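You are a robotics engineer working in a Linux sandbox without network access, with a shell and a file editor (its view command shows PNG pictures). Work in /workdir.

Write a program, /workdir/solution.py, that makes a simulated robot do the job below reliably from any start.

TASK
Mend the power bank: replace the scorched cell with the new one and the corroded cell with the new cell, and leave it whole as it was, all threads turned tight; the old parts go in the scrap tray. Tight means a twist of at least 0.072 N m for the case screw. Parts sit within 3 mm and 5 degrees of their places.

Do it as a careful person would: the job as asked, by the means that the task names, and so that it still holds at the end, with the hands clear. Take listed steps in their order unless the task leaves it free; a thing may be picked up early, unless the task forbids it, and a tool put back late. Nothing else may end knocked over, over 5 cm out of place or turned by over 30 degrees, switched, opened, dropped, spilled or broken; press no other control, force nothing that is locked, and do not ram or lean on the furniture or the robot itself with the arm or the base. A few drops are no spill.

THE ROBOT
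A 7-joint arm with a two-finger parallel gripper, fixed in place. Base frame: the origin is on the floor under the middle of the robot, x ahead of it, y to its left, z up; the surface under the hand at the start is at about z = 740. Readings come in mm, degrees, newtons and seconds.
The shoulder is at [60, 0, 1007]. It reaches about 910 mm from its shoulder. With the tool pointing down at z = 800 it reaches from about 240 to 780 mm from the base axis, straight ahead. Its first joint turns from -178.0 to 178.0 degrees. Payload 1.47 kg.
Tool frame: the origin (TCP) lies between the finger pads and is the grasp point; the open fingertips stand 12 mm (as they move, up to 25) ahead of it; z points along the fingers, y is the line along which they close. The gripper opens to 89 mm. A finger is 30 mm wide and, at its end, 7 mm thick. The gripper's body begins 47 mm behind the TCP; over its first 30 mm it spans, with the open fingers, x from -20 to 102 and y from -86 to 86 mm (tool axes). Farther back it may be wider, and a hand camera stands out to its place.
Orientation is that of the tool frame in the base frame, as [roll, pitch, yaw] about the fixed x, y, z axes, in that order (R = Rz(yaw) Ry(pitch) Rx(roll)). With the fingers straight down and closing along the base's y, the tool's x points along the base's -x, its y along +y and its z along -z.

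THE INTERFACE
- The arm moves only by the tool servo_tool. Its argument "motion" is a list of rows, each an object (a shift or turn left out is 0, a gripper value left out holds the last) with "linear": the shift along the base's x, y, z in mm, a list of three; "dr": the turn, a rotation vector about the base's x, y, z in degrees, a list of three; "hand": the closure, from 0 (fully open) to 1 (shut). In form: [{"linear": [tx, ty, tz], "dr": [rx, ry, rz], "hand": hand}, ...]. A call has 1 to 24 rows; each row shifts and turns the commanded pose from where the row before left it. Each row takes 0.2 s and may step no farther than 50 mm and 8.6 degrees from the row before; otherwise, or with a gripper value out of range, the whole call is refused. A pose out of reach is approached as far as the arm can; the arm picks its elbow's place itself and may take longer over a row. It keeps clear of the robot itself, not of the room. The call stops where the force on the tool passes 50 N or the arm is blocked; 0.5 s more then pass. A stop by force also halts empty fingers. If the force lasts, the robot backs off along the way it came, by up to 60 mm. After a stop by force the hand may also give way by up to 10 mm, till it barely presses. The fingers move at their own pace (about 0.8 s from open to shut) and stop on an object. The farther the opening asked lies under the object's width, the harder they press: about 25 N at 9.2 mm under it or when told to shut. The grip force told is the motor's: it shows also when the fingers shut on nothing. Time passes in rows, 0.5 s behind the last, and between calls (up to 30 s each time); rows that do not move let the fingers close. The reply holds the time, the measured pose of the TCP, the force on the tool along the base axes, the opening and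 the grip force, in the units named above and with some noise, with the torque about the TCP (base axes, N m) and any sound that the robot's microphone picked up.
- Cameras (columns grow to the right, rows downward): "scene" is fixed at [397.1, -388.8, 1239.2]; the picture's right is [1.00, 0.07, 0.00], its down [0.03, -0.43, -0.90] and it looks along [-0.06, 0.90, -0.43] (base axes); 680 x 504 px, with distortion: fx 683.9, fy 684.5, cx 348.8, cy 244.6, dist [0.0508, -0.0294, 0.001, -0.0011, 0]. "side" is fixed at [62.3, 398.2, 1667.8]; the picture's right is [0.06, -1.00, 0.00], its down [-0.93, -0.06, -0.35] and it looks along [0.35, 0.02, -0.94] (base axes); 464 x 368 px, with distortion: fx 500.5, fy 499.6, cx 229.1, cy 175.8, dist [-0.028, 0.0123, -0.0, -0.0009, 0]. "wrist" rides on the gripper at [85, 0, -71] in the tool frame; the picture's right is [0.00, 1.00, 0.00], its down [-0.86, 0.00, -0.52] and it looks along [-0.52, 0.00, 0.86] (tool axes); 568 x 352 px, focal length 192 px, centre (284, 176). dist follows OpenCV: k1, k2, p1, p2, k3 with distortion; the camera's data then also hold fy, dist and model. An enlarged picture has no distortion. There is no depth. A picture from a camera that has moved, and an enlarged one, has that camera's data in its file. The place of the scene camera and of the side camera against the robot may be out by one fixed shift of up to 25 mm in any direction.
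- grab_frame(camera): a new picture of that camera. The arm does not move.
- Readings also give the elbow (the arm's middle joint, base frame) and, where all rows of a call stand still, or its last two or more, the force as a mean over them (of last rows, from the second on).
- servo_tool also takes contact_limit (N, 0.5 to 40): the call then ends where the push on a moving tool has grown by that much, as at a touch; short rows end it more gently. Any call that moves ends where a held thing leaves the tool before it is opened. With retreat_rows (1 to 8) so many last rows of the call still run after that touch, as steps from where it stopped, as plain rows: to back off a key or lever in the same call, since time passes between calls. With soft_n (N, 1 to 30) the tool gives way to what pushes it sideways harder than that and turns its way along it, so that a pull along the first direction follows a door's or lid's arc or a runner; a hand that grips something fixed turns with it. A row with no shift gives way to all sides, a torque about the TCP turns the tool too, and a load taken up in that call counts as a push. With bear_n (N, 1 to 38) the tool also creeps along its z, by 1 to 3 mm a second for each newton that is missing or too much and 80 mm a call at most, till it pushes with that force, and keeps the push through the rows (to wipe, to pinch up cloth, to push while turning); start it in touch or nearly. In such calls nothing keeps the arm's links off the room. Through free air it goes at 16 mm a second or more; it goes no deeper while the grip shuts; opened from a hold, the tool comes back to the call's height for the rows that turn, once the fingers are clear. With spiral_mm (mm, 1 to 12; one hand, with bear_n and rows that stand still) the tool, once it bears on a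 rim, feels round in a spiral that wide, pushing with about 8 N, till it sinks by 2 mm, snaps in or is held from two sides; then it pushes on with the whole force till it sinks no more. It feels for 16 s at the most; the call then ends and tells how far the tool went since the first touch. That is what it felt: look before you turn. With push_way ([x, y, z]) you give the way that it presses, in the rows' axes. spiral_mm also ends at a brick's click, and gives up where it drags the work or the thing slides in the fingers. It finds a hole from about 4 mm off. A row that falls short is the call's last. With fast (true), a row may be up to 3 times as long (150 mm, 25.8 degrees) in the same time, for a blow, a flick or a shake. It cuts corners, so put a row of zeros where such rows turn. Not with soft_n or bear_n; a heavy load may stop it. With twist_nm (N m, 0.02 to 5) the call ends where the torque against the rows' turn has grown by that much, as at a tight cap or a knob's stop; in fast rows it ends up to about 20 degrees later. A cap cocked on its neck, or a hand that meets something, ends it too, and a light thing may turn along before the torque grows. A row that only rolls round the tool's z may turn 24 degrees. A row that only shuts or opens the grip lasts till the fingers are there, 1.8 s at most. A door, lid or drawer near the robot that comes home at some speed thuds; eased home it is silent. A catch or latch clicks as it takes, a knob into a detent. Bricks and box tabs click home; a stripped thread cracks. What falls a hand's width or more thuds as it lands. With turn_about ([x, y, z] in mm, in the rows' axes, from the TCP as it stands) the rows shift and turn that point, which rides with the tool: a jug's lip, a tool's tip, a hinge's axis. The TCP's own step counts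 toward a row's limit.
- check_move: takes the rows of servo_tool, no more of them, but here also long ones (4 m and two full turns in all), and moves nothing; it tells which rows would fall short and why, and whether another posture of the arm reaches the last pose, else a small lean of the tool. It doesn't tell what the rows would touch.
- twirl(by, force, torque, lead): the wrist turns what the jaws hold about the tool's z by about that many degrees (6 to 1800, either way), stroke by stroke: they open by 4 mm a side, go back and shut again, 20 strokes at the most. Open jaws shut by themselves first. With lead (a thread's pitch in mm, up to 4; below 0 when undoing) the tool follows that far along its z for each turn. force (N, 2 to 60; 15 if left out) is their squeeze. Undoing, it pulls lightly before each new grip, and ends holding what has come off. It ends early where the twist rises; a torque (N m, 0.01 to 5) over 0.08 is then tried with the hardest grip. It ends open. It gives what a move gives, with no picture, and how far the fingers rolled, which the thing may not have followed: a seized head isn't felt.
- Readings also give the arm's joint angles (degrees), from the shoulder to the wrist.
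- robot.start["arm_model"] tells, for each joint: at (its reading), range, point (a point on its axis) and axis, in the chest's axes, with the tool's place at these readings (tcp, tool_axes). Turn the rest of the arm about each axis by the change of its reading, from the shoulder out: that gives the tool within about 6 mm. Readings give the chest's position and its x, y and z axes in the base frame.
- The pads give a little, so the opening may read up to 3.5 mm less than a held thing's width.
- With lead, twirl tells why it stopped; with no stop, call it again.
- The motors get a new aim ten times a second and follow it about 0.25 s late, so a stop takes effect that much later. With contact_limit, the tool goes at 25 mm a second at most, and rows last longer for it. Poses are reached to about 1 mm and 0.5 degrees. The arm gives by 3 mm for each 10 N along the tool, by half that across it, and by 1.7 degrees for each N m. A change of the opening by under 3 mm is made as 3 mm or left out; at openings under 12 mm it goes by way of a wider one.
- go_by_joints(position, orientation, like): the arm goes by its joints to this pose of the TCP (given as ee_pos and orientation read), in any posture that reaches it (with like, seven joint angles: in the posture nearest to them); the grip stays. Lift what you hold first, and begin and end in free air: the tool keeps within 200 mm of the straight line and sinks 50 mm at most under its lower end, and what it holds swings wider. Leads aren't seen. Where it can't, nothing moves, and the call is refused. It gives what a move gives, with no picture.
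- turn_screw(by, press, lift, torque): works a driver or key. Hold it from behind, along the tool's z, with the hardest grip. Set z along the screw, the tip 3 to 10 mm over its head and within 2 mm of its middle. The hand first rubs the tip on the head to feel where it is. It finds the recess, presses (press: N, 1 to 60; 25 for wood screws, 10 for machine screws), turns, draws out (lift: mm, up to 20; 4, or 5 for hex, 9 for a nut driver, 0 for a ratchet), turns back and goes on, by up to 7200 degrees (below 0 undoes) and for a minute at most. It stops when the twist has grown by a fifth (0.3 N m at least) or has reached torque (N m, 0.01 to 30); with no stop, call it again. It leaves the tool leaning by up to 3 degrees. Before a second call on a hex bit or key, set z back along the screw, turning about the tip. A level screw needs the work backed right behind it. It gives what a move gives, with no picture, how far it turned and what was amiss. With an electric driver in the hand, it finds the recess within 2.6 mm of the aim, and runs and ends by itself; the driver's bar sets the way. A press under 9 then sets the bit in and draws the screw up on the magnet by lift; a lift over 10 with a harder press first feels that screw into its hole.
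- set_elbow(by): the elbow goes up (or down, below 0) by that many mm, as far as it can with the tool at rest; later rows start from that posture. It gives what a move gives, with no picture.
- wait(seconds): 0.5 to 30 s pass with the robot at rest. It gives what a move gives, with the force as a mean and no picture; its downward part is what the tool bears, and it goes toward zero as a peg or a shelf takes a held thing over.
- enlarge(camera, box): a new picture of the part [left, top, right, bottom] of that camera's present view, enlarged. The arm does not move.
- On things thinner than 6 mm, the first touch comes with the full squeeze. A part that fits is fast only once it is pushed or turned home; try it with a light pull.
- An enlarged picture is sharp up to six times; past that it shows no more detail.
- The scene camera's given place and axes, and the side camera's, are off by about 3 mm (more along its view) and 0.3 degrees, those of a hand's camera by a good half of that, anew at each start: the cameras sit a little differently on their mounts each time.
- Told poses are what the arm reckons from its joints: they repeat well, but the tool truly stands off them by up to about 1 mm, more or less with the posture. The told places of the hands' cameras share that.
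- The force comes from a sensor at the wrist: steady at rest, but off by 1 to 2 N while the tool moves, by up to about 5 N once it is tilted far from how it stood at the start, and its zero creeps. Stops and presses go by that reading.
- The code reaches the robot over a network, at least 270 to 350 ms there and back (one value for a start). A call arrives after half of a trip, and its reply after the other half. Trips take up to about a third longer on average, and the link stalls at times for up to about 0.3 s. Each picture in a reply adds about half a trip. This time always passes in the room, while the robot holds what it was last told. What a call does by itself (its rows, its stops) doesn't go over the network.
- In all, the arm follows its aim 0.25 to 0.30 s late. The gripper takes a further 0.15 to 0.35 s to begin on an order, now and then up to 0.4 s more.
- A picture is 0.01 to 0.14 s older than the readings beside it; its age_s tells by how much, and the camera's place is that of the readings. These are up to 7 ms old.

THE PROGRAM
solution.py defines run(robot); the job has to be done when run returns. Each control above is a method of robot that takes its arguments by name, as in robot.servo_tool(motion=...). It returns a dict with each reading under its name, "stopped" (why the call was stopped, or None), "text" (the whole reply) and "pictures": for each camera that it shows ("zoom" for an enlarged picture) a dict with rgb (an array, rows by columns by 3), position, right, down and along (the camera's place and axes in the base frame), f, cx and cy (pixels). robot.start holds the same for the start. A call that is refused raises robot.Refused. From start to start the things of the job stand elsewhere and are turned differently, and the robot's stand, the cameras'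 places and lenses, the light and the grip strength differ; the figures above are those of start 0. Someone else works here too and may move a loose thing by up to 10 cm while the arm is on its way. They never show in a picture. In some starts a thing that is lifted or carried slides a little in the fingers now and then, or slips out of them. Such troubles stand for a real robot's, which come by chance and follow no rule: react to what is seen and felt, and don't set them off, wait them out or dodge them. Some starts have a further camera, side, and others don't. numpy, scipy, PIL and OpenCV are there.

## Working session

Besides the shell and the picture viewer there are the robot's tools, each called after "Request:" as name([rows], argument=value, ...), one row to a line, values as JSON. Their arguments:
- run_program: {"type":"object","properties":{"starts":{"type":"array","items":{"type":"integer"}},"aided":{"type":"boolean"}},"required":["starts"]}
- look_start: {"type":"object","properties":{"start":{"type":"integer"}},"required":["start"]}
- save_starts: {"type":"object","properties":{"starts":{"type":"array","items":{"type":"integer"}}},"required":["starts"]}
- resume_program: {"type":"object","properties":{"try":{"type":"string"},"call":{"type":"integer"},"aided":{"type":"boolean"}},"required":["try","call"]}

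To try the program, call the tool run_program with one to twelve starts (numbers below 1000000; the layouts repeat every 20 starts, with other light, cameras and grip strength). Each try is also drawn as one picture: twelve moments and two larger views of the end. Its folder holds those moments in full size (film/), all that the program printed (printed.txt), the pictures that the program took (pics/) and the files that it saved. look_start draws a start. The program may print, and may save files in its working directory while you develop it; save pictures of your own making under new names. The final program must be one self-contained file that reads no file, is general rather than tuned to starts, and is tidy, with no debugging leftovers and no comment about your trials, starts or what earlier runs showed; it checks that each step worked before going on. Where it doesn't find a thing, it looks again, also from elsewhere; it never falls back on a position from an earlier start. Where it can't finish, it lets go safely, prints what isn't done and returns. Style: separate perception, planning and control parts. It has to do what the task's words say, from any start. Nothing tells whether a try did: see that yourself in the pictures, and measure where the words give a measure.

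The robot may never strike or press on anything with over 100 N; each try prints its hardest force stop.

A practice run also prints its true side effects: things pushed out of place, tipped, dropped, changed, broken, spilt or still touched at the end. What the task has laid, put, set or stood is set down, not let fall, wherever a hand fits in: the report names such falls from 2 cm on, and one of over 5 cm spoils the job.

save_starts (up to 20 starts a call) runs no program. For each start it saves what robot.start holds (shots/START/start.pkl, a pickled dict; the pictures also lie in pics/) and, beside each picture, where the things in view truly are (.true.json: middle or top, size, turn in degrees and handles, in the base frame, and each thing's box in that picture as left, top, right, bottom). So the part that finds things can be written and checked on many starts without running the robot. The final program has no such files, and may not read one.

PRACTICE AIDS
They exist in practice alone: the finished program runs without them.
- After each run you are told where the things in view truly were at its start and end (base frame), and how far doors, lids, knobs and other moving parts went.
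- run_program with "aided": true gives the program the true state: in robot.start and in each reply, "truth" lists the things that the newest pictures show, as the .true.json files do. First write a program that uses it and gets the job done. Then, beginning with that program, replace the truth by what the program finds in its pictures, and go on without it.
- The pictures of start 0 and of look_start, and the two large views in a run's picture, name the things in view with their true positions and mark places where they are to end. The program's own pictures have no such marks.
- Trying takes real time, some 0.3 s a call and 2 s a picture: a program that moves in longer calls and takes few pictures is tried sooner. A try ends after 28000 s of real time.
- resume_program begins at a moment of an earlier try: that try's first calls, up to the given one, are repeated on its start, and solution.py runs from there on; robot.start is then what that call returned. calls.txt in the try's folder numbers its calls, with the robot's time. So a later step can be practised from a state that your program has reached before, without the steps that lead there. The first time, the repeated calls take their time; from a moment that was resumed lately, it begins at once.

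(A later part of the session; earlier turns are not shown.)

```bash
cd /workdir && cat src/e_control.py src/d_planning.py
```

```text
# ======================================================================================================================
# Control: the arm and its camera
# ======================================================================================================================

LOOKOUT = TABLE + 335  # TCP height at which the hand is over everything on the table
CLEAR = TABLE + 120    # height at which the empty hand passes over the parts and the screwdriver


class Arm:
    """Moves the tool. tool is its measured pose, aim the pose that its last order stands for."""

    def __init__(self, robot):
        self.robot = robot
        self.holding = None
        self.read(robot.start)
        self.forget_aim()

    def read(self, reply):
        self.tool = Pose(reply['ee_pos'], Rotation.from_euler('xyz', reply['orientation'], degrees=True).as_matrix())
        self.gap = reply['finger_gap']
        self.force = np.array(reply['contact_force'])
        self.joints = reply['joint angles']
        self.wrist = self.joints[6]
        self.stopped = reply.get('stopped') or ''

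    def call(self, name, **arguments):
        self.read(getattr(self.robot, name)(**arguments))
        if self.stopped:
            self.forget_aim()
        if self.holding and (self.gap < self.holding - 4 or 'left the tool' in self.stopped):
            self.holding = None
            raise Setback('it slipped out of the fingers')

    def forget_aim(self):
        self.aim, self.readings = self.tool, 1

    def learn_aim(self):
        """Averages the joints' sticking out of aim; in free air only."""
        if length(self.tool.p - self.aim.p) > 2.5:
            return self.forget_aim()
        self.readings = min(self.readings + 1, 4)
        self.aim = Pose(self.aim.p + (self.tool.p - self.aim.p) / self.readings,
                        turn(turn_of(self.tool.R @ self.aim.R.T) / self.readings) @ self.aim.R)

    def follow(self, poses, gap=None, **options):
        """Runs one row for each pose. Returns whether it got through."""
        for first in range(0, len(poses), 24):
            rows = []
            for pose in poses[first:first + 24]:
                shift, spin = np.round(pose.p - self.aim.p, 1), np.round(turn_of(pose.R @ self.aim.R.T), 1)
                self.aim = Pose(self.aim.p + shift, turn(spin) @ self.aim.R)
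                rows.append({'linear': shift.tolist(), 'dr': spin.tolist()})
            if gap is not None:
                rows[0]['hand'] = float(np.clip(1 - gap / WIDEST, 0, 1))
            self.call('servo_tool', motion=rows, **options)
            if self.stopped:
                return False
        return True

    def travel(self, poses, gap=None, **options):
        """Follows the poses through free air."""
        if not self.follow(poses, gap, **options):
            raise Setback('the hand met something on its way')
        self.learn_aim()

    def move(self, *goals, step=35.0, gap=None, **options):
        """Goes through the goals in straight lines, in free air."""
        poses, wrist = [self.aim], self.wrist
        for goal in goals:
            more, wrist = route(poses[-1], goal, wrist, step)
            poses += more + [goal]
        self.travel(poses[1:], gap, **options)

    def reach(self, *goals, **options):
        """Goes through the goals and checks that the tool has got to the last."""
        self.move(*goals, **options)
        if not self.tool.near(goals[-1], 3, 3):
            raise Setback('the arm does not reach there')

    def straighten(self):
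        """Where the arm has wound itself up, takes it high over the bench and back to its plain posture."""
        heading = bearing(self.tool.p - SHOULDER)
        if max(abs(wrap(self.joints[0] - heading)), abs(self.joints[4])) > 60:
            home = SHOULDER + turn([0, 0, heading]) @ (400, 0, 95)
            self.move(drawn_in(Pose(within(self.aim.p, 480), self.aim.R).at_height(home[2])))
            with suppress(self.robot.Refused):
                self.call('go_by_joints', position=home.tolist(), orientation=[180, 0, heading],
                          like=[heading, -10, 0, 100, 0, 80, 0])
            self.forget_aim()

    def go(self, goal, gap=None, height=CLEAR):
        """Takes the empty hand up, across and down to goal."""
        start, hand = self.aim, hand_points(0)
        if length((goal.p - start.p)[:2]) < 8 and length(turn_of(goal.R @ start.R.T)) < 5:
            return self.move(drawn_in(goal), gap=gap)
        below = max(pose.p[2] - pose(hand)[:, 2].min() for pose in (start, goal))
        top = max(height + below, min(goal.p[2], start.p[2]))
        if start.p[2] < top - 1:
            self.move(drawn_in(start.at_height(top)))
        self.straighten()
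        self.move(drawn_in(goal.at_height(max(top, goal.p[2]))), drawn_in(goal), gap=gap)

    def rise(self, height, step=8.0):
        self.move(drawn_in(self.aim.raised(height)), step=step)

    def settle(self, goal, tolerance=0.3, tries=8):
        """Comes to rest at goal. The joints stick, so each new try begins with a short way up and out."""
        for k in range(tries):
            if length(self.tool.p - goal.p) < tolerance * (1 + k / tries):
                break
            self.move(goal.shifted(turn([0, 0, 137 * k]) @ (2.5, 0, 3 + k % 3)), goal)

    def feel(self, depth, step=0.6):
        """Goes slowly down by this depth or till something pushes back. Returns whether something did."""
        return not self.follow(route(self.aim, self.aim.raised(-depth), self.wrist, step)[0], contact_limit=2.5)

    def spiral(self, width):
        """Bears lightly on what is under the tool and feels round till it sinks in."""
        self.call('servo_tool', motion=[{}] * 3, bear_n=5, spiral_mm=width, push_way=[0, 0, -1])
        self.forget_aim()

    def roll(self, angle, rise=0.0):
        """Turns the tool round its own axis, anticlockwise seen from above."""
        n = int(np.ceil(abs(angle) / 23.5))
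        if not self.follow([self.aim.nudged((0, 0, -t * rise), (0, 0, -t * angle)) for t in np.arange(1, n + 1) / n]):
            raise Setback('the hand met something as it turned')

    def open(self, gap):
        self.holding = None
        self.call('servo_tool', motion=[{'hand': float(np.clip(1 - gap / WIDEST, 0, 1))}])

    def shut(self, width, tolerance=2.5):
        """Shuts the fingers on something of this width."""
        self.open(0)
        if abs(self.gap - width) > tolerance:
            raise Setback(f'the fingers shut to {self.gap:.0f} mm, not to {width:.0f}')

    def grasp(self, width):
        """Shuts the fingers on a part and watches it from then on."""
        self.shut(width, 2.5 + width / 20)
        self.holding = self.gap

    def rest(self):
        self.call('wait', seconds=0.5)


class Eyes:
    """Takes pictures with the hand camera and knows how its told place, its mount and its colours are off."""

    SIZE, FOCAL = np.array([568.0, 352.0]), 192.0

    def __init__(self, arm):
        self.arm = arm
        self.errors, self.mount, self.white = [], np.zeros(6), None

    def view(self, picture):
        told, nominal = told_camera(picture), self.arm.tool * CAMERA
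        self.errors.append([*(told.p - nominal.p), *turn_of(told.R @ nominal.R.T)])
        error = np.median(self.errors, axis=0)
        camera = Pose(told.p - error[:3], turn(-error[3:]) @ told.R)
        tool = camera * CAMERA.inv()
        return View(picture, camera.nudged(self.mount[:3], self.mount[3:]), self.white,
                    gripper_boxes(tool, self.arm.gap), tool)

    def wide(self):
        return self.view(self.arm.robot.grab_frame(camera='wrist')['pictures']['wrist'])

    def close(self, points, margin=8.0):
        """A picture enlarged to the points."""
        local = (self.arm.tool * CAMERA).inv()(points).reshape(-1, 3)
        depth = np.maximum(local[:, 2:], 20)
        low = self.SIZE / 2 + self.FOCAL * ((local[:, :2] - margin) / depth).min(0)
        high = self.SIZE / 2 + self.FOCAL * ((local[:, :2] + margin) / depth).max(0)
        half = self.SIZE / 2 * np.clip(((high - low) / self.SIZE).max(), 1 / 6, 1)
        if half[0] > 0.45 * self.SIZE[0]:
            return self.wide()
        middle = np.clip((low + high) / 2, half, self.SIZE - half)
        reply = self.arm.robot.enlarge(camera='wrist', box=[*(middle - half).tolist(), *(middle + half).tolist()])
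        return self.view(reply['pictures']['zoom'])

    def far(self):
        """New pictures of the fixed cameras."""
        robot = self.arm.robot
        pictures = [robot.grab_frame(camera=name)['pictures'][name]
                    for name in ('scene', 'side') if name in robot.start['pictures']]
        return [View(picture, told_camera(picture)) for picture in pictures]


# ======================================================================================================================
# Planning: reach and routes
# ======================================================================================================================

def wrist_after(wrist, start, goal):
    """The last joint's angle once the tool has gone from start to goal the way round that keeps it nearest 0."""
    swing = wrap(bearing(goal.p - SHOULDER) - bearing(start.p - SHOULDER))
    return wrap(wrist + swing - (goal.yaw - start.yaw))


def route(start, goal, wrist, step, angle=8.0):
    """Poses on the straight line to goal, no more than step and angle apart, and the last joint's angle at the end."""
    end = wrist_after(wrist, start, goal)
    spin = wrist + wrap(bearing(goal.p - SHOULDER) - bearing(start.p - SHOULDER)) - end
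    lean = turn_of(turn([0, 0, -spin]) @ goal.R @ start.R.T)
    way = goal.p - start.p
    n = int(np.ceil(max(1, length(way) / step, (abs(spin) + length(lean)) / angle)))
    return [Pose(start.p + t * way, turn([0, 0, t * spin]) @ turn(t * lean) @ start.R)
            for t in np.arange(1, n + 1) / n], end


def camera_over(point, yaw, z):
    """The upright tool pose at height z that has its camera straight over the point."""
    return Pose.down((*point[:2], z), yaw).nudged((-CAMERA.p[0], 0, 0))


def within(point, radius):
    """The point, drawn in to this distance from the shoulder's axis."""
    out = (point - SHOULDER) * [1, 1, 0]
    return point - unit(out) * max(0.0, length(out) - radius)


def stretch(tool):
    """How far the wrist is from the shoulder."""
    axis = tool.R[:, 2]
    out = tool.p - WRIST_BEHIND * axis - SHOULDER
    return length(out - WRIST_ASIDE * unit(out - (out @ axis) * axis))


def reachable(tool):
    return stretch(tool) < STRETCH and length((tool.p - WRIST_BEHIND * tool.R[:, 2] - SHOULDER)[:2]) > 190


def drawn_in(tool):
    """The pose, shifted towards the robot till the arm reaches it."""
    while stretch(tool) >= STRETCH and length((tool.p - SHOULDER)[:2]) > 300:
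        tool = tool.shifted(-3 * unit((tool.p - SHOULDER) * [1, 1, 0]))
    return tool


def circle_round(point, terrain):
    """Four tool poses at one height from which the camera sees a point on the table from four sides."""
    poses = [Pose.down((*point[:2], TABLE + 160), terrain.frame.yaw + yaw).nudged((45, 0, 0))
             for yaw in range(180, 540, 30)]
    poses = [pose.shifted(unit((pose.p - SHOULDER) * [1, 1, 0]) * max(0, 270 - length((pose.p - SHOULDER)[:2])))
             for pose in poses]
    lift = max(0, *(20 - terrain.clearance(pose, hand_points(WIDEST)) for pose in poses))
    return [drawn_in(pose.raised(lift)) for pose in poses[::3]]


class Terrain:
    """The height of what stands on the table, widened by a margin, on a grid of 1 mm in the fixture's frame."""

    SIZE = 1100

    def __init__(self, bench, without=None, margin=2):
        self.frame = bench.fixture
        heights = np.zeros((self.SIZE, self.SIZE), np.float32)
        blocks = [self.frame.inv()(box.skin()) for box in bench.boxes(without) + bench.backdrop()]
        for corners in sorted(blocks, key=lambda corners: corners[:, 2].max()):
            cv2.fillConvexPoly(heights, cv2.convexHull(self.squares(corners)), float(corners[:, 2].max()))
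        self.heights = cv2.dilate(heights, cv2.getStructuringElement(cv2.MORPH_ELLIPSE, (2 * margin + 1,) * 2))
        self.cell_axes = np.vstack([part.pose(np.outer(np.linspace(0, CELL_SHOULDER, 32), UP))
                                    for part in bench.parts if isinstance(part, Cell) and part is not without])

    def squares(self, points):
        return np.clip(np.round(points[:, :2]) + self.SIZE // 2, 0, self.SIZE - 1).astype(np.int32)

    def clearance(self, pose, points):
        """How far these points, given in the pose's frame, can go straight down."""
        points = (self.frame.inv() * pose)(points)
        column, row = self.squares(points).T
        return float((points[:, 2] - self.heights[row, column]).min())

    def pinches(self, tool, width):
        """Whether the pads, shut to this width, would also catch one of the other cells."""
        x, y, z = np.abs(tool.nudged((0, 0, 7)).inv()(self.cell_axes)).T
        return bool(np.any((x < 18.8) & (np.abs(y - width / 2) < CELL_RADIUS + 1) & (z < 18)))


def detours(frame, start, goal):
    """Ways from start to goal, as lists of stops: straight, and round the front of the fixture."""
    across, front = frame.R[:, 0], -frame.R[:, 1]
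    past = np.clip(frame.inv()(goal.p)[0], -115, 115) - frame.inv()(start.p)[0]
    for out, back in product((0, 35, 70), repeat=2):
        yield start.shifted(out * front), goal.shifted(back * front), goal
        if out and not back:
            yield start.shifted(out * front), start.shifted(out * front + past * across), goal


def low_route(terrain, points, start, goal, wrist, margin):
    """Poses that take the points just clear over the terrain to above goal: up, across and down, each only once."""
    options = []
    for stops in detours(terrain.frame, start, goal):
        poses, angle = [start], wrist
        for stop in stops:
            leg, angle = route(poses[-1], stop, angle, 4, 2)
            poses += leg
        floor = np.array([pose.p[2] - terrain.clearance(pose, points) + margin for pose in poses])
        floor[[0, -1]] = np.maximum(floor[[0, -1]], (start.p[2], goal.p[2]))
        hill = maximum_filter1d(np.minimum(np.maximum.accumulate(floor), np.maximum.accumulate(floor[::-1])[::-1]), 5)
        index = np.arange(len(hill))
        poses = [pose.at_height(z) for pose, z in zip(poses, (hill - 8.0 * np.abs(index[:, None] - index)).max(1))]
        cost = sum(300 + (pose(points[::7])[:, 2].min() - terrain.frame.p[2]) ** 2
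                   + 1e5 * (stretch(pose) > STRETCH) for pose in poses)
        options.append((cost, poses, poses[-1].at_height(floor[-1])))
    _, poses, end = min(options, key=lambda option: option[0])
    rows = route(start, poses[0], wrist, 8)[0] + poses[:1]
    for pose, following in zip(poses[1:], poses[2:]):
        if not following.near(rows[-1], 16, 6):
            rows.append(pose)
    return rows + poses[-1:] + route(poses[-1], end, 0, 8)[0]


# ======================================================================================================================
# Planning: holds and places
# ======================================================================================================================

APPROACH = 35.0  # the last stretch to a hold, along the fingers


class Hold:
    """A way to hold a part: the tool's pose in the part's frame, the width there and the opening to come with."""

    def __init__(self, tool, width, room=12.0):
        self.tool, self.width, self.opening = tool, width, width + room


def from_above(point, yaw, lean=0.0, depth=12.0):
    """The tool with the point between its pads, depth ahead of the TCP, leaned round the line that they close along."""
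    return Pose.down(point, yaw).nudged((0, 0, 0), (0, lean, 0)).nudged((0, 0, -depth))


def from_aside(z, lean, reach):
    """The tool leaned against a rod's axis, with the end of its fingers reach beyond that axis at z."""
    corner = (15 * np.sign(round(np.sin(np.radians(2 * lean)), 3)), 0, finger_tip(24))
    return from_above((np.sign(lean) * reach, 0, z), 0, lean, 0).nudged(np.negative(corner))


def holds(part):
    """The ways to hold a part for putting it in, the best first."""
    leans = (0, 4, -4, 8, -8, 14, -14, 22, -22)
    if isinstance(part, Cover):
        return [Hold(from_above((0, 0, 43), yaw), 2 * COVER_HALF[1], 14) for yaw in (180, 0)]
    if isinstance(part, Board):
        return [Hold(from_above((0, 0, 16.3), yaw), COIL_WIDTH) for yaw in (180, 0)]
    if isinstance(part, Driver):
        return [Hold(from_above((0, 0, 70), 0, lean), HANDLE_WIDTH, 20) for lean in leans]
    return [Hold(from_above((0, 0, z), 180, lean), 2 * CELL_RADIUS) for z in (48, 58) for lean in leans]


def any_holds(part):
    """All ways to hold a part, also those for one that has fallen over or lies close to something."""
    slants = [way * lean for lean in (45, 60, 30, 75, 90) for way in (-1, 1)]
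    if isinstance(part, Board):
        return holds(part) + [Hold(from_above((x, y, 18.5 + lean / 4), yaw, lean), PORT_WIDTH, 8)
                              for lean, y, x, yaw in product((0, 15), (0, 7, -7), (-PORT, PORT), (90, -90))]
    if isinstance(part, Driver):
        grips = ((72, 12, HANDLE_WIDTH, 20), *((z, 6, HANDLE_WIDTH, 8) for z in (72, 86, 56)),
                 (20, 3, 2 * SHANK_RADIUS, 9))
        return holds(part) + [Hold(from_aside(z, lean, reach), width, room)
                              for z, reach, width, room in grips for lean in slants]
    if isinstance(part, Cell):
        middle, tip = CELL_LENGTH / 2, finger_tip(CELL_LENGTH)
        sides = [Hold(from_aside(middle + end * z, wrap(lean + 90 - 90 * end), reach), 2 * CELL_RADIUS, room)
                 for z, reach, room in ((15.5, 5.8, 12), (15.5, 5.8, 6), (0, 2.2, 6), (30, 5.8, 6))
                 for end in (1, -1) for lean in slants]
        ends = [Hold(Pose((0, 0, middle), turn([way, 0, 0])).nudged((x, 0, reach - tip), (0, 0, skew)),
                     CELL_LENGTH, room)
                for reach, room, skew in ((5.5, 12, 0), (2.2, 6, 0), (2.2, 8, 8), (2.2, 8, -8))
                for x in (0, 12, -12) for way in (90, -90)]
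        return holds(part) + sides + ends
    return holds(part)


def spins(part, pose):
    """The poses that are the same as this one for the part; the standing screwdriver is gripped by its flats."""
    step = 360 if not isinstance(part, Rod) else 90 if isinstance(part, Driver) and part.pose.stands(20) else 15
    return [pose.nudged((0, 0, 0), (0, 0, angle))
            for angle in sorted(wrap(np.arange(0, 360, step)), key=lambda a: (a % 90 > 0, abs(a)))]


def is_free(tool, hold, terrain):
    """Whether the hand can come to this pose, grip there and leave."""
    wrist = wrap(bearing(tool.p - SHOULDER) - tool.yaw)
    return (tool.R[2, 2] < -0.45 and abs(wrist) < 155 and reachable(tool) and reachable(tool.raised(45))
            and all(terrain.clearance(tool.nudged((0, 0, -back)), hand_points(hold.opening)) > 0.8
                    for back in (0, 15, APPROACH))
            and not terrain.pinches(tool, hold.width))


def free_pose(part, hold, places, terrain, failed=()):
    """The part's pose, at one of the places, that this hold gets at most uprightly, or None.

    It keeps away from the grips that have failed.
    """
    poses = [pose for place in places for pose in spins(part, place)]
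    for pose in sorted(poses, key=lambda pose: round((pose * hold.tool).tilt / 12)):
        if is_free(pose * hold.tool, hold, terrain) and not any(tool.near(pose * hold.tool, 8, 10) for tool in failed):
            return pose
    return None


def choose_hold(part, choice, places, terrain, failed):
    """The hold that is free both where the part is and at one of the places: (hold, the part's pose, place) or None."""
    def awkwardness(plan):
        hold, *poses = plan
        return max(10, *((pose * hold.tool).tilt for pose in poses)) + 20 * (hold.opening < hold.width + 10)

    plans = [(hold, start, end) for hold in choice
             if (start := free_pose(part, hold, [part.pose], terrain, failed))
             and (end := free_pose(part, hold, places, terrain))]
    return min(plans, key=awkwardness, default=None)


def table_places(bench, part, half, aside=0.0, count=6):
    """Frames on the bare table for something of this half size, in line with the fixture, the best first.

    They lie away from the other things and, as far as there is room, at least aside from the fixture's middle.
    """
    grid, bare = bench.table
    points, step = grid.reshape(-1, 3), length(grid[0, 1] - grid[0, 0])
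    apart = np.min([box.distance(points) for box in bench.boxes(part)], axis=0).reshape(bare.shape)
    axis = np.arange(-20, 21) * step
    square = np.stack(np.meshgrid(axis, axis, [0.0]), -1)[:, :, 0] @ bench.fixture.R
    footprint = np.all(np.abs(square[..., :2]) <= half, axis=-1).astype('uint8')
    bare, apart = (cv2.erode(room.astype(np.float32), footprint).ravel() for room in (bare, apart))
    flat = bench.fixture.inv()(points)
    out, way = (np.linalg.norm((points - point)[:, :2], axis=1) for point in (SHOULDER, part.middle))
    merit = (np.minimum(bare, 28) + 0.5 * np.minimum(apart, 60) - 0.03 * way - 0.25 * np.maximum(out - 540, 0)
             - 0.1 * np.maximum(aside - np.abs(flat[:, 0]), 0) - 30 * (flat[:, 1] > 0))
    merit[(np.minimum(bare, apart) < 15) | (out < 240) | (out > 660)] = -np.inf
    places = []
    while len(places) < count and np.isfinite(merit.max()):
        places.append(bench.fixture.nudged(flat[merit.argmax()]))
        merit[np.linalg.norm(points - places[-1].p, axis=1) < 40] = -np.inf
    return places


def lying(part, frame, yaw):
    """A rod's pose when it lies with its middle over the frame's origin and points to yaw in that frame."""
    radius = np.abs(part.skin(Pose())[:, 0]).max()
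    return frame * Pose.rod((0, 0, radius), turn([0, 0, yaw])[:, 0]).nudged((0, 0, -part.height / 2))


def stopovers(bench, part, terrain):
    """Lists of places on the table from which a part is easier to take: standing, then lying handily."""
    if not isinstance(part, Driver):
        yield table_places(bench, part, np.maximum(part.half, 20))
    if isinstance(part, Rod):
        slanted = any_holds(part)[len(holds(part))]
        places = [lying(part, frame, yaw) for frame in table_places(bench, part, (40, 30))
                  for yaw in (0, 180, -45, -135, -90)]
        yield [place for place in places
               if any(is_free(pose * slanted.tool, slanted, terrain) for pose in spins(part, place)[:4])]


def tray_places(bench, cell):
    """Places for a cell in the tray, standing and lying, away from what is in it already."""
    spots = [bench.tray.nudged((x, y, TRAY_FLOOR))
             for x, y in ((-22, 0), (22, 0), (0, -18), (0, 18), *product((0, -38, 38), (-24, 24)))]
    places = ([Pose(spot.p, bench.fixture.R) for spot in spots]
              + [lying(cell, spot, yaw + way) for spot, yaw in zip(spots, (90, 90, 0, 0)) for way in (0, 180)])
    others = [part.skin(part.pose, 8) for part in bench.parts if part is not cell and bench.in_tray(part)]
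    return [place for place in places if all(
        np.linalg.norm((cell.skin(place, 8)[:, None] - other)[..., :2], axis=-1).min() > 15 for other in others)]
```

```bash
cd /workdir && cat dev/xs.py dev/x8.py dev/build.py && ls dev && sed -n 420,470p runs/043_start99/calls.txt | cut -c1-220
```

```text
def _cook(o):
    if isinstance(o, list): return [_cook(q) for q in o]
    if isinstance(o, tuple) and o and isinstance(o[0], str):
        if o[0] == 'Pose': return Pose(o[1], o[2])
        if o[0] == 'Box': return Box(_cook(o[1]), o[2], o[3])
        c = globals()[o[0]]; x = c.__new__(c); x.__dict__.update({k: _cook(v) for k, v in o[1].items()})
        if o[0] != 'Bench':
            x.__dict__.setdefault('rested', x.pose); x.__dict__.setdefault('hunted', None)
            if x.__dict__.get('colour') in ('brown', 'teal'): x.colour = 'dull'
        return x
    return o
def scene(job, p, zoom=6, cam='scene'):
    robot = job.arm.robot
    pic = robot.grab_frame(camera=cam)['pictures'][cam]; v = _S.get(cam) or View(pic, told_camera(pic)); _S[cam] = v
    c = v.project(np.array(p)); h = v.size / 2 / zoom; c = np.clip(c, h, v.size - h)
    pic = robot.enlarge(camera=cam, box=[*(c - h).tolist(), *(c + h).tolist()])['pictures']['zoom']; z = View(pic, told_camera(pic))
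    cv2.imwrite(z.name + '_scene.jpg', z.raw[:, :, ::-1].astype('uint8'))
def restore(robot, run, name):
    """A Job with the state of that picture; the arm is where the resumed call left it."""
    robot.start = dict(robot.start, **robot._r.wait(seconds=0.5)); job = Job(robot)
    robot.start['pictures'] = {'scene': 0, 'wrist': 0}
    d = _pickle.load(open(f'/workdir/runs/{run}/v{name:03d}.pkl', 'rb'))
    b = job.bench = _S['bench'] = _cook(d['bench']); b.table = _pickle.load(open(f'/workdir/runs/{run}/table.pkl', 'rb'))
    s = job.scout = Scout.__new__(Scout); s.arm, s.eyes, s.bench = job.arm, Eyes(job.arm), b
    s.eyes.errors, s.eyes.mount, s.eyes.white = d['eyes']
    job.carrier = Carrier(s); job.carrier.held = _cook(d['held']); job.kinds = d['kinds']
    job.cover, job.board = b.parts[:2]; job.cells = b.parts[2:7]; job.spares = b.parts[7:9]; job.driver = b.parts[9]
    job.screws = Screws(job.carrier, job.cover, job.driver)
    if job.carrier.held: job.arm.holding = job.arm.gap
    return job
def _which(robot, table):
    """The entry of table whose key (x, y) is the tool's place."""
    p = np.array(robot._r.wait(seconds=0.5)['ee_pos'])
    return table[min(table, key=lambda k: length(p[:2] - k))]
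def go_on(job, stage):
    """Continues the job from within a stage."""
    c, kinds = job.carrier, job.kinds
    def scrap(kind):
        old = job.cells[kinds.index(kind)]; old.colour = 'dull'; c.scrap(old, job.scrapped); job.scrapped.append(old)
    def mount(kind): c.mount(job.spares.pop(0), SOCKETS[kinds.index(kind)], SOCKET_FLOOR)
    steps = [('undo', job.screws.undo), ('parkcover', lambda: c.park(job.cover)), ('parkboard', lambda: c.park(job.board)),
             ('scrap1', lambda: scrap('scorched')), ('mount1', lambda: mount('scorched')),
             ('scrap2', lambda: (setattr(job.cells[kinds.index('corroded')], 'name', 'corroded cell'), scrap('corroded'))), ('mount2', lambda: mount('corroded')),
             ('cells', lambda: job.scout.look_at_cells(lambda kinds: all(kind == 'good' for kind in kinds))),
             ('board', lambda: c.mount(job.board, 0, POST_TOP)), ('cover', lambda: c.mount(job.cover, 0, DECK)),
             ('doup', lambda: [job.screws.by_hand(x, -1, THREAD) for x in SCREWS]), ('drive', lambda: job.screws.with_driver(SCREWS, 1)), ('check', job.check)]
    names = [n for n, _ in steps]; first, _, last = stage.partition('-'); k = names.index(first)
    if k > 3: job.scrapped.append(job.cells[kinds.index('scorched')])
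    if k > 4: job.spares.pop(0)
    if k > 5: job.scrapped.append(job.cells[kinds.index('corroded')])
    job.steps = steps[k:names.index(last or first) + 1]
    job.mend()
def _run0(robot):
    run, pic, stage = _which(robot, {(484.,118.): ('028_start56', 54, 'drive-check'), (368.,-151.): ('028_start54', 25, 'mount1'), (320.,570.): ('028_start50', 21, 'scrap1'), (446., 78.): ('028_start53', 38, 'board')})
    go_on(restore(robot, run, pic), stage)
import sys,glob
src=''.join(open(f).read() for f in sorted(glob.glob('/workdir/src/*.py')))
open('/workdir/dev/sol.py','w').write(src)
if len(sys.argv)>1 and sys.argv[1]=='final': open('/workdir/solution.py','w').write(src)
elif len(sys.argv)>1: open('/workdir/solution.py','w').write(src+'\n\n'+open('/workdir/dev/hooks.py').read()+''.join('\n\n'+open(f).read() for f in sys.argv[2:]))
__pycache__
build.py
core.py
drops.py
ed.py
hooks.py
lg.sh
lib.py
mont.py
show.py
sol.py
sol_old.py
util.py
x1.py
x2.py
x3.py
x4.py
x5.py
x6.py
x7.py
x8.py
x9.py
xs.py
420 972.0 s servo_tool
421 973.5 s servo_tool
422 976.6 s servo_tool
423 978.3 s servo_tool
424 981.5 s servo_tool
425 983.0 s servo_tool
426 984.9 s servo_tool
427 989.6 s servo_tool
428 995.6 s servo_tool
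429 997.1 s servo_tool
430 998.4 s servo_tool
431 1000.5 s servo_tool
432 1000.9 s enlarge
433 1004.2 s servo_tool
434 1004.5 s enlarge
435 1006.1 s servo_tool
436 1006.5 s enlarge
437 1008.9 s servo_tool
438 1010.2 s servo_tool
439 1014.0 s servo_tool
440 1015.3 s servo_tool
441 1017.5 s servo_tool
442 1019.2 s servo_tool
443 1025.3 s servo_tool
444 1029.0 s servo_tool
445 1034.7 s servo_tool
446 1037.2 s servo_tool
447 1038.5 s servo_tool
448 1038.8 s enlarge
449 1041.8 s servo_tool
450 1043.3 s servo_tool
451 1045.0 s servo_tool
452 1046.7 s servo_tool
453 1048.4 s servo_tool
454 1070.7 s turn_screw
455 1072.8 s servo_tool
456 1076.7 s servo_tool
457 1078.2 s servo_tool
458 1079.9 s servo_tool
459 1081.6 s servo_tool
460 1103.1 s turn_screw
461 1105.2 s servo_tool
462 1109.2 s servo_tool
463 1115.0 s servo_tool
464 1117.3 s servo_tool
465 1118.6 s servo_tool
466 1119.0 s enlarge
467 1125.3 s servo_tool
468 1129.0 s servo_tool
469 1130.3 s servo_tool
470 1136.0 s servo_tool
```

```bash
cd /workdir && cat src/a_geometry.py src/b_vision.py
```

```text
"""Mends the power bank: opens it, changes the two bad cells, closes it and tightens its screws.

The file has five parts: geometry, perception, planning, control and the job itself.
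Lengths are in mm, angles in degrees, forces in N and torques in N m.
"""
from contextlib import suppress
from functools import cache
from itertools import product

import cv2
import numpy as np
from scipy.ndimage import gaussian_filter1d, map_coordinates, maximum_filter1d
from scipy.spatial.transform import Rotation


class Trouble(Exception):
    """A step that cannot be finished."""


class Setback(Exception):
    """A step that went wrong and can be tried again."""


class Stuck(Trouble):
    """A part that does not come away by a light pull."""


# ======================================================================================================================
# Geometry
# ======================================================================================================================

UP = np.array([0.0, 0.0, 1.0])


def turn(vector):
    """Rotation matrix of a rotation vector."""
    return Rotation.from_rotvec(np.array(vector, float), degrees=True).as_matrix()


def turn_of(matrix):
    return Rotation.from_matrix(matrix).as_rotvec(degrees=True)


def length(v):
    return float(np.linalg.norm(v))


def unit(v):
    v = np.asarray(v, float)
    return v / np.maximum(np.linalg.norm(v, axis=-1, keepdims=True), 1e-9)


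def wrap(angle, period=360.0):
    return (angle + period / 2) % period - period / 2


def bearing(v):
    return float(np.degrees(np.arctan2(v[1], v[0])))


class Pose:
    """A rigid frame: origin p and axes R (columns). Calling it maps points out of the frame."""

    def __init__(self, p=(0, 0, 0), R=None):
        self.p = np.array(p, float)
        self.R = np.eye(3) if R is None else np.array(R, float)

    @staticmethod
    def level(p, yaw):
        return Pose(p, turn([0, 0, yaw]))

    @staticmethod
    def down(p, yaw):
        """The tool with its fingers straight down and its camera towards yaw."""
        return Pose(p, turn([0, 0, yaw]) @ turn([180, 0, 0]))

    @staticmethod
    def pointing(p, way):
        """The frame with x along this way and y level."""
        return Pose.level(p, bearing(way)).nudged((0, 0, 0), (0, -np.degrees(np.arcsin(unit(way)[2])), 0))

    @staticmethod
    def rod(p, way):
        """The frame with z along this way and y level."""
        return Pose.pointing(p, way).nudged((0, 0, 0), (0, 90, 0))

    def __call__(self, points):
        return np.asarray(points, float) @ self.R.T + self.p

    def __mul__(self, other):
        return Pose(self(other.p), self.R @ other.R)

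    def inv(self):
        return Pose(-self.R.T @ self.p, self.R.T)

    def shifted(self, d):
        """Moved along the outer frame's axes."""
        return Pose(self.p + d, self.R)

    def raised(self, dz):
        return self.shifted(dz * UP)

    def at_height(self, z):
        return self.raised(z - self.p[2])

    def nudged(self, shift, spin=(0, 0, 0)):
        """Moved and turned in its own axes."""
        return self * Pose(shift, turn(spin))

    def along(self, yaw):
        """Turned by half a turn round its own z, if that brings it nearer to this yaw."""
        return self if abs(wrap(self.yaw - yaw)) <= 90 else self.nudged((0, 0, 0), (0, 0, 180))

    def swung(self, spin, about):
        """Turned in the outer frame's axes round a point."""
        R = turn(spin)
        return Pose(about + R @ (self.p - about), R @ self.R)

    @property
    def yaw(self):
        return bearing(self.R[:, 0])

    @property
    def tilt(self):
        """How far z is from the vertical, up or down."""
        return float(np.degrees(np.arccos(min(1.0, abs(self.R[2, 2])))))

    def near(self, other, distance, angle):
        return length(self.p - other.p) <= distance and length(turn_of(self.R @ other.R.T)) <= angle

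    def stands(self, within=5.0):
        return self.R[2, 2] > 0 and self.tilt < within


class Box:
    """A block between two corners in a frame."""

    def __init__(self, pose, low, high):
        self.pose, self.low, self.high = pose, np.array(low, float), np.array(high, float)

    @staticmethod
    def upright(pose, half, top, foot=0.0):
        return Box(pose, (-half[0], -half[1], foot), (half[0], half[1], top))

    def skin(self, step=1e3):
        """Points on its faces, no more than step apart: by default its corners."""
        axes = [np.linspace(a, b, int((b - a) / step) + 2) for a, b in zip(self.low, self.high)]
        points = np.stack(np.meshgrid(*axes), -1).reshape(-1, 3)
        return self.pose(points[((points == self.low) | (points == self.high)).any(1)])

    def distance(self, points):
        """How far the points are from it, seen from above."""
        local = self.pose.inv()(points)
        return np.linalg.norm(((local - np.clip(local, self.low, self.high)) @ self.pose.R.T)[:, :2], axis=1)

    def hides(self, eye, points):
        into = self.pose.inv()
        start = into(eye)
        way = into(points) - start
        way[np.abs(way) < 1e-9] = 1e-9
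        a, b = (self.low - start) / way, (self.high - start) / way
        enter, leave = np.minimum(a, b).max(-1), np.maximum(a, b).min(-1)
        return (enter < leave) & (leave > 0) & (enter < 1 - 0.7 / np.linalg.norm(way, axis=-1))


# The robot.
SHOULDER = np.array([60.0, 0.0, 1007.0])
TABLE = 740.0
WIDEST = 88.9
WRIST_BEHIND, WRIST_ASIDE, STRETCH = 247.0, 76.0, 632.0
CAMERA = Pose((85, 0, -71), np.array([(0, 1, 0), (-0.856, 0, -0.517), (-0.517, 0, 0.856)]).T)

# The power bank, in a frame on the table under its middle: x along it, y away from the robot.
FIXTURE_HALF, FIXTURE_TOP, LUG = (87.5, 33.7), 26.2, (21.0, 12.0, 5.0)
DECK, COVER_TOP = 40.0, 96.0
CASE_HALF = (69.5, 16.0)
POST_HALF, POST_TOP = (7.5, 12.0), 76.0
STANDOFF_TOP, STANDOFF_RADIUS = 92.0, 4.0
SCREWS = (-59.4, 59.4)
SOCKETS = (-42.4, -21.2, 0.0, 21.2, 42.4)
SOCKET_FLOOR = 10.0

# The loose parts, each in a frame at the middle of its underside.
COVER_HALF, COVER_HEIGHT = (69.45, 15.75), 56.0
PORT, PORT_HALF = 30.0, (6.5, 2.6)
BOARD_HALF, BOARD_THICKNESS, BOARD_HEIGHT, BOARD_HOLE = (66.0, 12.0), 1.6, 15.0, 5.3
COIL_WIDTH, PORT_WIDTH = 14.0, 14.0
CELL_RADIUS, CELL_HEM, CELL_SHOULDER, CELL_LENGTH = 8.0, 1.8, 63.1, 65.0
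HEAD_WIDTH, HEAD_HEIGHT, RECESS, PITCH, THREAD = 9.0, 4.0, 2.3, 0.8, 4.85
DRIVER_LENGTH, SHANK_LENGTH, SHANK_RADIUS, HANDLE_WIDTH = 96.0, 43.0, 2.9, 33.0
COLLAR, COLLAR_RADIUS, CAP = 54.0, 13.3, 87.0

# The holder and the tray, each in a frame on the table under its middle.
HOLDER_HALF, HOLDER_TOP, HOLDER_FLOOR = (60.0, 50.0), 30.0, 4.0
CELL_HOLES, DRIVER_HOLE = ((-30, -28), (30, -28)), (0, 28)
TRAY_HALF, TRAY_TOP, TRAY_FLOOR = (65.0, 50.0), 30.0, 2.0


def finger_tip(gap):
    """How far the fingertips stand ahead of the TCP at this opening."""
    return float(np.interp(gap, (0, 9, 24, 40, 55, 70, WIDEST), (24.3, 25.2, 25.2, 24.2, 22.4, 19.0, 12.0)))


def gripper_boxes(tool, gap):
    """Boxes round the fingers, their linkage and the gripper's body."""
    g, tip = gap / 2, finger_tip(gap)
    boxes = [Box(tool, (-30, -53, -85), (30, 53, -46)), Box(tool, (-58, -55, -250), (36, 55, -85))]
    for s in (-1, 1):
        for thickness, back, front in ((7.5, 24, 0), (14, 48, 7), (21, 60, 44), (37, 72, 56), (53, 120, 66)):
            ys = s * g, s * (g + thickness)
            boxes.append(Box(tool, (-16.5, min(ys), tip - back), (16.5, max(ys), tip - front)))
    return boxes


@cache
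def hand_points(gap):
    """Points all over the hand, its camera and the wrist, in the tool's frame."""
    boxes = gripper_boxes(Pose(), gap) + [Box(Pose(), (36, -17, -145), (110, 17, -62))]
    return np.vstack([box.skin(6) for box in boxes] + [Box.upright(Pose(), (70, 70), -190, -310).skin(30)])


# ======================================================================================================================
# Perception: pictures, outlines and the two ways of matching them
# ======================================================================================================================

CUES = {
    'light': (1 / 3, 1 / 3, 1 / 3),
    'dark': (-1 / 3, -1 / 3, -1 / 3),
    'blue': (-1.0, 0.0, 1.0),
    'green': (-0.6, 1.0, -0.4),
    'yellow': (0.6, 0.4, -1.0),
    'red': (1.0, -0.6, -0.4),
    'any': (0.0, 0.0, 0.0),
}


def ramp(value, low, high):
    return np.clip((value - low) / (high - low), 0, 1)


def evidence(rgb, colour):
    """From 0 to 1: how surely white-balanced pixels have this colour."""
    (r, g, b), light = np.moveaxis(rgb, -1, 0), rgb.mean(-1)

    def over(one, other):
        return (one - other) / (one + other + 0.03)

    return {
        'blue': lambda: ramp(over(b, r), 0.15, 0.28),
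        'navy': lambda: ramp(over(b, g), 0.1, 0.2) * ramp((r - g) / (np.abs(b - r) + 0.01), -0.27, -0.17),
        'brown': lambda: ramp(over(r, b), 0.1, 0.22),
        'red': lambda: ramp(over(r, g), 0.27, 0.37),
        'dull': lambda: np.maximum(ramp(over(g, 0.85 * b + 0.15 * r), 0.015, 0.04) * ramp(-light, -0.85, -0.65),
                                   ramp(over(g, (r + b) / 2), 0.015, 0.035)),
        'green': lambda: ramp(over(g, r), 0.03, 0.09) * ramp(over(g, b), 0.02, 0.06),
        'teal': lambda: ramp(over(g, r), 0.07, 0.13) * ramp(over(g, b), -0.09, -0.03),
        'yellow': lambda: ramp(over(g, b), 0.2, 0.32) * ramp(over(g, r), -0.2, -0.14),
        'black': lambda: ramp(-light, -0.6, -0.35),
        'dark': lambda: ramp(-light, -0.9, -0.3) * ramp(-np.abs(over(b, r)), -0.25, -0.15),
    }[colour]()


class Outline:
    """Points on edges, each with its tangent, its outward way and the colour step across it."""

    def __init__(self, points, tangents, outward, cue):
        self.points = np.asarray(points, float).reshape(-1, 3)
        self.tangents, self.outward, self.cue = (
            np.broadcast_to(np.asarray(a, float), self.points.shape)
            for a in (tangents, outward, CUES[cue] if isinstance(cue, str) else cue))

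    def parts(self):
        return self.points, self.tangents, self.outward, self.cue

    def __add__(self, other):
        return Outline(*(np.vstack(pair) for pair in zip(self.parts(), other.parts())))

    def __getitem__(self, keep):
        return Outline(*(a[keep] for a in self.parts()))

    def facing(self, eye, towards=True):
        return self[((self.outward * (eye - self.points)).sum(1) > 0) == towards]


def joined(outlines):
    return Outline(*(np.vstack(parts) for parts in zip(*(outline.parts() for outline in outlines))))


def segment(a, b, outward, cue, step=2.0):
    a, b = np.array(a, float), np.array(b, float)
    n = max(2, int(length(b - a) / step))
    return Outline(a + np.outer((np.arange(n) + 0.5) / n, b - a), unit(b - a), outward, cue)


def rectangle(centre, half, cue, trim=1.0, step=2.0):
    (x, y, z), (a, b) = centre, half
    return joined(segment((x - a + trim, y + s * b, z), (x + a - trim, y + s * b, z), (0, s, 0), cue, step)
                  + segment((x + s * a, y - b + trim, z), (x + s * a, y + b - trim, z), (s, 0, 0), cue, step)
                  for s in (-1, 1))


def circle(centre, radius, cue, n=24):
    a = np.arange(n) * 2 * np.pi / n
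    outward = np.stack([np.cos(a), np.sin(a), 0 * a], 1)
    return Outline(centre + radius * outward, np.cross(UP, outward), outward, cue)


def rings(radius, heights, n=4):
    return np.vstack([circle((0, 0, z), radius, 'any', n).points for z in heights])


def flanks(foot, height, radius, eye, cue, step=2.0):
    """The two sides of an upright cylinder as seen from eye."""
    foot = np.array(foot, float)
    sight = (eye - foot) * [1, 1, 0]
    angle = np.degrees(np.arccos(min(1.0, radius / max(length(sight), 1e-6))))
    ways = [turn([0, 0, s * angle]) @ unit(sight) for s in (-1, 1)]
    return joined(segment(foot + radius * w, foot + radius * w + height * UP, w, cue, step) for w in ways)


def told_camera(picture):
    axes = np.array([picture['right'], picture['down'], picture['along']]).T
    return Pose(picture['position'], Rotation.from_matrix(axes).as_matrix())


class View:
    """A picture, white-balanced so that the bare table is 1, with its camera and the boxes that block its sight."""

    def __init__(self, picture, camera, white=None, boxes=(), tool=None):
        self.camera, self.boxes, self.tool = camera, list(boxes), tool
        self.f = picture['f']
        self.centre = np.array([picture['cx'], picture['cy']]) - 0.5
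        self.k = picture.get('dist', (0, 0))[:2]
        self.raw = np.asarray(picture['rgb'], np.float32)
        if white is None:
            brightness = self.raw.sum(-1)
            white = np.median(self.raw[brightness >= np.percentile(brightness, 65)], axis=0)
        self.rgb = self.raw / np.maximum(white, 1)
        self.size = np.array(self.raw.shape[1::-1])

    def project(self, points, camera=None):
        local = (camera or self.camera).inv()(points)
        flat = local[..., :2] / np.maximum(local[..., 2:], 1e-3)
        r2 = np.minimum((flat ** 2).sum(-1, keepdims=True), 1.0)
        return self.centre + self.f * flat * (1 + self.k[0] * r2 + self.k[1] * r2 ** 2)

    def shows(self, points, boxes=()):
        pixels = self.project(points)
        seen = np.all((pixels > 2) & (pixels < self.size - 3), axis=-1)
        for box in self.boxes + list(boxes):
            seen[seen] = ~box.hides(self.camera.p, points[seen])
        return seen

    def colours(self, pixels, image=None):
        image = self.rgb if image is None else image
        where = [pixels[..., 1], pixels[..., 0]]
        return np.stack([map_coordinates(image[..., c], where, order=1, mode='nearest') for c in range(3)], -1)

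    def from_above(self, centre, radius, step):
        """The level plane through centre as a map: its points, their colours and which of them are in sight."""
        axis = np.arange(-radius, radius + step / 2, step)
        points = np.stack(np.meshgrid(axis, axis, [0.0]), -1)[:, :, 0] + centre
        spread = 0.4 * step * self.f / length(centre - self.camera.p)
        smooth = cv2.GaussianBlur(self.rgb, (0, 0), max(0.5, spread))
        return points, self.colours(self.project(points), smooth), self.shows(points)

    def blobs(self, colour, near, step):
        """The evidence for a colour, with print and gloss filled in and without areas too wide for a loose part."""
        scale = self.f / length(near - self.camera.p)
        small, wide = (np.ones((2 * int(size * scale / 2) + 1,) * 2) for size in (6, 55))
        image = cv2.morphologyEx(evidence(self.rgb, colour).astype(np.float32), cv2.MORPH_CLOSE, small)
        return cv2.GaussianBlur(cv2.morphologyEx(image, cv2.MORPH_TOPHAT, wide), (0, 0), max(0.5, 0.3 * step * scale))

    def normals(self, pose, outline):
        """Pixels of the outline's points and its outward normals there."""
        pixels = self.project(pose(outline.points))
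        along = unit(self.project(pose(outline.points + 0.1 * outline.tangents)) - pixels)
        normal = np.stack([-along[:, 1], along[:, 0]], 1)
        outward = self.project(pose(outline.points + 0.1 * outline.outward)) - pixels
        return pixels, normal * np.where((normal * outward).sum(1) < 0, -1, 1)[:, None]

    def edges(self, pose, outline, reach):
        """The best colour step within reach of each outline point: its pixel, normal, weight and pixels per mm."""
        pixels, normal = self.normals(pose, outline)
        scale = self.f / np.linalg.norm(pose(outline.points) - self.camera.p, axis=1)
        span = np.maximum(reach * scale, 1.5)
        steps = np.arange(-2 * np.ceil(span.max()) - 6, 2 * np.ceil(span.max()) + 7) / 2
        line = pixels[:, None] + steps[None, :, None] * normal[:, None]
        side = np.stack([-normal[:, 1], normal[:, 0]], 1)[:, None]
        profile = sum(self.colours(line + k * side) for k in (-1, 0, 1)) / 3
        slope = -2 * gaussian_filter1d(profile, 1.8, axis=1, order=1, mode='nearest')
        strength = np.where(outline.cue.any(1)[:, None], (slope * outline.cue[:, None]).sum(-1),
                            np.sqrt((slope ** 2).mean(-1)))
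        peak = (strength >= np.roll(strength, 1, 1)) & (strength >= np.roll(strength, -1, 1))
        near = np.clip(1 - 0.6 * (steps / span[:, None]) ** 2, 0, 1) * (np.abs(steps) <= span[:, None])
        merit = np.sqrt(np.maximum(strength, 0)) * near * peak
        best = np.clip(merit.argmax(1), 1, len(steps) - 2)
        before, top, after = (strength[np.arange(len(best)), best + k] for k in (-1, 0, 1))
        offset = steps[best] + 0.25 * np.clip((before - after) / np.minimum(before - 2 * top + after, -1e-9), -1, 1)
        weight = ramp(top, 0.006, 0.026) * (merit.max(1) > 0)
        return pixels + offset[:, None] * normal, normal, weight, scale


def fit(place, sigma, reaches):
    """Fits outlines to the edges in pictures by the parameters x, each of them held to 0 by its sigma.

    place(x) lists (view, camera, pose, outline, boxes that hide it). Returns x and the share of edge points met.
    """
    sigma = np.array(sigma, float)
    x = np.zeros(len(sigma))
    share = 0.0
    for reach in reaches:
        found = {}
        for k, (view, camera, pose, outline, boxes) in enumerate(place(x)):
            view.camera = camera
            outline = outline[view.shows(pose(outline.points), boxes)]
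            if len(outline.points):
                found[k] = (outline.points, *view.edges(pose, outline, reach))
        if sum(len(f[0]) for f in found.values()) < 8:
            return x, 0.0

        def misses(x):
            placed = place(x)
            return np.concatenate([
                ((placed[k][0].project(placed[k][2](points), placed[k][1]) - pixels) * normal).sum(1) / scale
                for k, (points, pixels, normal, _, scale) in found.items()])

        weight = np.concatenate([f[3] for f in found.values()])
        miss = misses(x)
        slope = np.stack([(misses(x + 0.01 * e) - miss) / 0.01 for e in np.eye(len(x))], 1)
        for _ in range(4):
            w = np.sqrt(weight / (1 + (miss / (0.3 * reach)) ** 2)) / 0.4
            x = x - np.linalg.lstsq(np.vstack([slope * w[:, None], np.diag(1 / sigma)]),
                                    np.concatenate([miss * w, x / sigma]), rcond=None)[0]
            miss = misses(x)
        share = float(np.mean((np.abs(miss) < reach) & (weight > 0.2)))
    return x, share


def fit_pose(views, guess, model, sigma, reaches=(3.0, 1.5, 0.8, 0.6), pivot=None, boxes=()):
    """Refines a thing's pose. model(eye) gives its outline; sigma holds three shifts and three turns of the pivot."""
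    outlines = [model(guess.inv()(view.camera.p)) for view in views]
    pivot = pivot or guess
    rest = pivot.inv() * guess

    def pose(x):
        return pivot.nudged(x[:3], x[3:]) * rest

    x, share = fit(lambda x: [(v, v.camera, pose(x), o, boxes) for v, o in zip(views, outlines)], sigma, reaches)
    return pose(x), share


def search(views, centre, radius, colour, pattern, size, step=2.0, yaws=range(0, 180, 3), count=1):
    """The best places, within radius of centre and at its height, for a pattern of one colour: (score, pose) each.

    pattern(x, y) is above 0 where the colour belongs and below 0 where it must not be; size is its radius.
    """
    maps = [view.from_above(np.asarray(centre, float), radius + size, step) for view in views]
    points = maps[0][0]
    found = np.mean([evidence(rgb, colour) * seen for _, rgb, seen in maps], 0).astype(np.float32)
    axis = np.arange(-np.ceil(size / step), np.ceil(size / step) + 1) * step
    x, y = np.meshgrid(axis, axis)
    scores = []
    for yaw in np.radians(yaws):
        signs = pattern(x * np.cos(yaw) + y * np.sin(yaw), y * np.cos(yaw) - x * np.sin(yaw))
        kernel = (signs > 0) / np.sum(signs > 0) - (signs < 0) / np.sum(signs < 0)
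        scores.append(cv2.filter2D(found, -1, kernel.astype(np.float32), borderType=cv2.BORDER_CONSTANT))
    best = np.where(np.linalg.norm(points - centre, axis=-1) <= radius, np.max(scores, 0), -1)
    places = []
    for _ in range(count):
        i, j = np.unravel_index(best.argmax(), best.shape)
        places.append((float(best[i, j]), Pose.level(points[i, j], yaws[int(np.argmax([s[i, j] for s in scores]))])))
        best[np.linalg.norm(points - points[i, j], axis=-1) < size] = -1
    return places


def slab(half, rim, hollow=(0, 0)):
    """The pattern of a rectangle with a bare rim round it, and its radius."""
    def pattern(x, y):
        beyond = np.maximum(np.abs(x) - half[0], np.abs(y) - half[1])
        inside = (beyond <= 0) & ((np.abs(x) >= hollow[0]) | (np.abs(y) >= hollow[1]))
        return 1.0 * inside - ((beyond > 0) & (beyond <= rim))
    return pattern, length(np.add(half, rim))


class Cloud:
    """For each point in the space over the table, from -1 to 1: how well the pictures agree that it has a colour.

    A picture has no say on what the boxes hide in it, and none for the colour where one of the alike lies behind.
    """

    def __init__(self, views, centre, radius, step, colour, boxes, alike):
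        self.low, self.step = np.array([centre[0] - radius, centre[1] - radius, TABLE - 6]), step
        shape = (np.array([2 * radius, 2 * radius, max(125, centre[2] + 60 - TABLE)]) / step).astype(int)
        self.points = self.low + step * np.indices(shape).reshape(3, -1).T
        found = [map_coordinates(view.blobs(colour, centre, step), view.project(self.points).T[::-1], order=1)
                 for view in views]
        likely = np.sum(found, 0) > 0.8
        points, votes = self.points[likely], np.where(likely, 0.0, -1.0)
        for view, share in zip(views, found):
            vote, eye = (2 * share[likely] - 1) * view.shows(points, boxes), view.camera.p
            for box in alike:
                vote[vote > 0] *= ~box.hides(eye, 3 * points[vote > 0] - 2 * eye)
            votes[likely] += vote / len(views)
        self.votes = votes.reshape(shape)

    def at(self, points):
        return map_coordinates(self.votes, np.moveaxis((points - self.low) / self.step, -1, 0), order=1, cval=-1)

    def match(self, marks, blanks, corners):
        """Poses over the table that put the marks on the colour and the blanks off it: (score, pose), best first."""
        def merit(p, R):
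            on, off, ends = (p[:, None] + (a - middle) @ R.transpose(0, 2, 1) for a in (marks, blanks, corners))
            sunk = np.maximum(TABLE - 3 - ends[..., 2].min(1), 0)
            return self.at(on).mean(1) - np.maximum(self.at(off), 0).mean(1) - 0.02 * sunk

        def jitter(size):
            return random.normal(0, size, (len(p), 3)) * random.random((len(p), 1))

        random, middle, n = np.random.default_rng(0), marks.mean(0), 4000
        weight = np.maximum(self.votes.ravel(), 1e-4) ** 2
        p = self.points[random.choice(len(weight), n, p=weight / weight.sum())]
        R = turn(random.uniform(-180, 180, (n, 1)) * UP) @ turn(jitter(70))
        p = p - np.einsum('nij,nj->ni', R, random.choice(marks, n) - middle)
        score = merit(p, R)
        for size in 0.97 ** np.arange(90):
            keep = np.argsort(-score)[:max(250, int(0.9 * len(score)))]
            p, R, score = p[keep], R[keep], score[keep]
            shifted, swung = p + jitter(8 * size), turn(jitter(20 * size)) @ R
            new = merit(shifted, swung)
            better = new > score
            p[better], R[better], score[better] = shifted[better], swung[better], new[better]
        found = []
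        for k in np.argsort(-score):
            if all(length(p[k] - pose(middle)) > 30 for _, pose in found):
                found.append((float(score[k]), Pose(p[k] - R[k] @ middle, R[k])))
        return found
```

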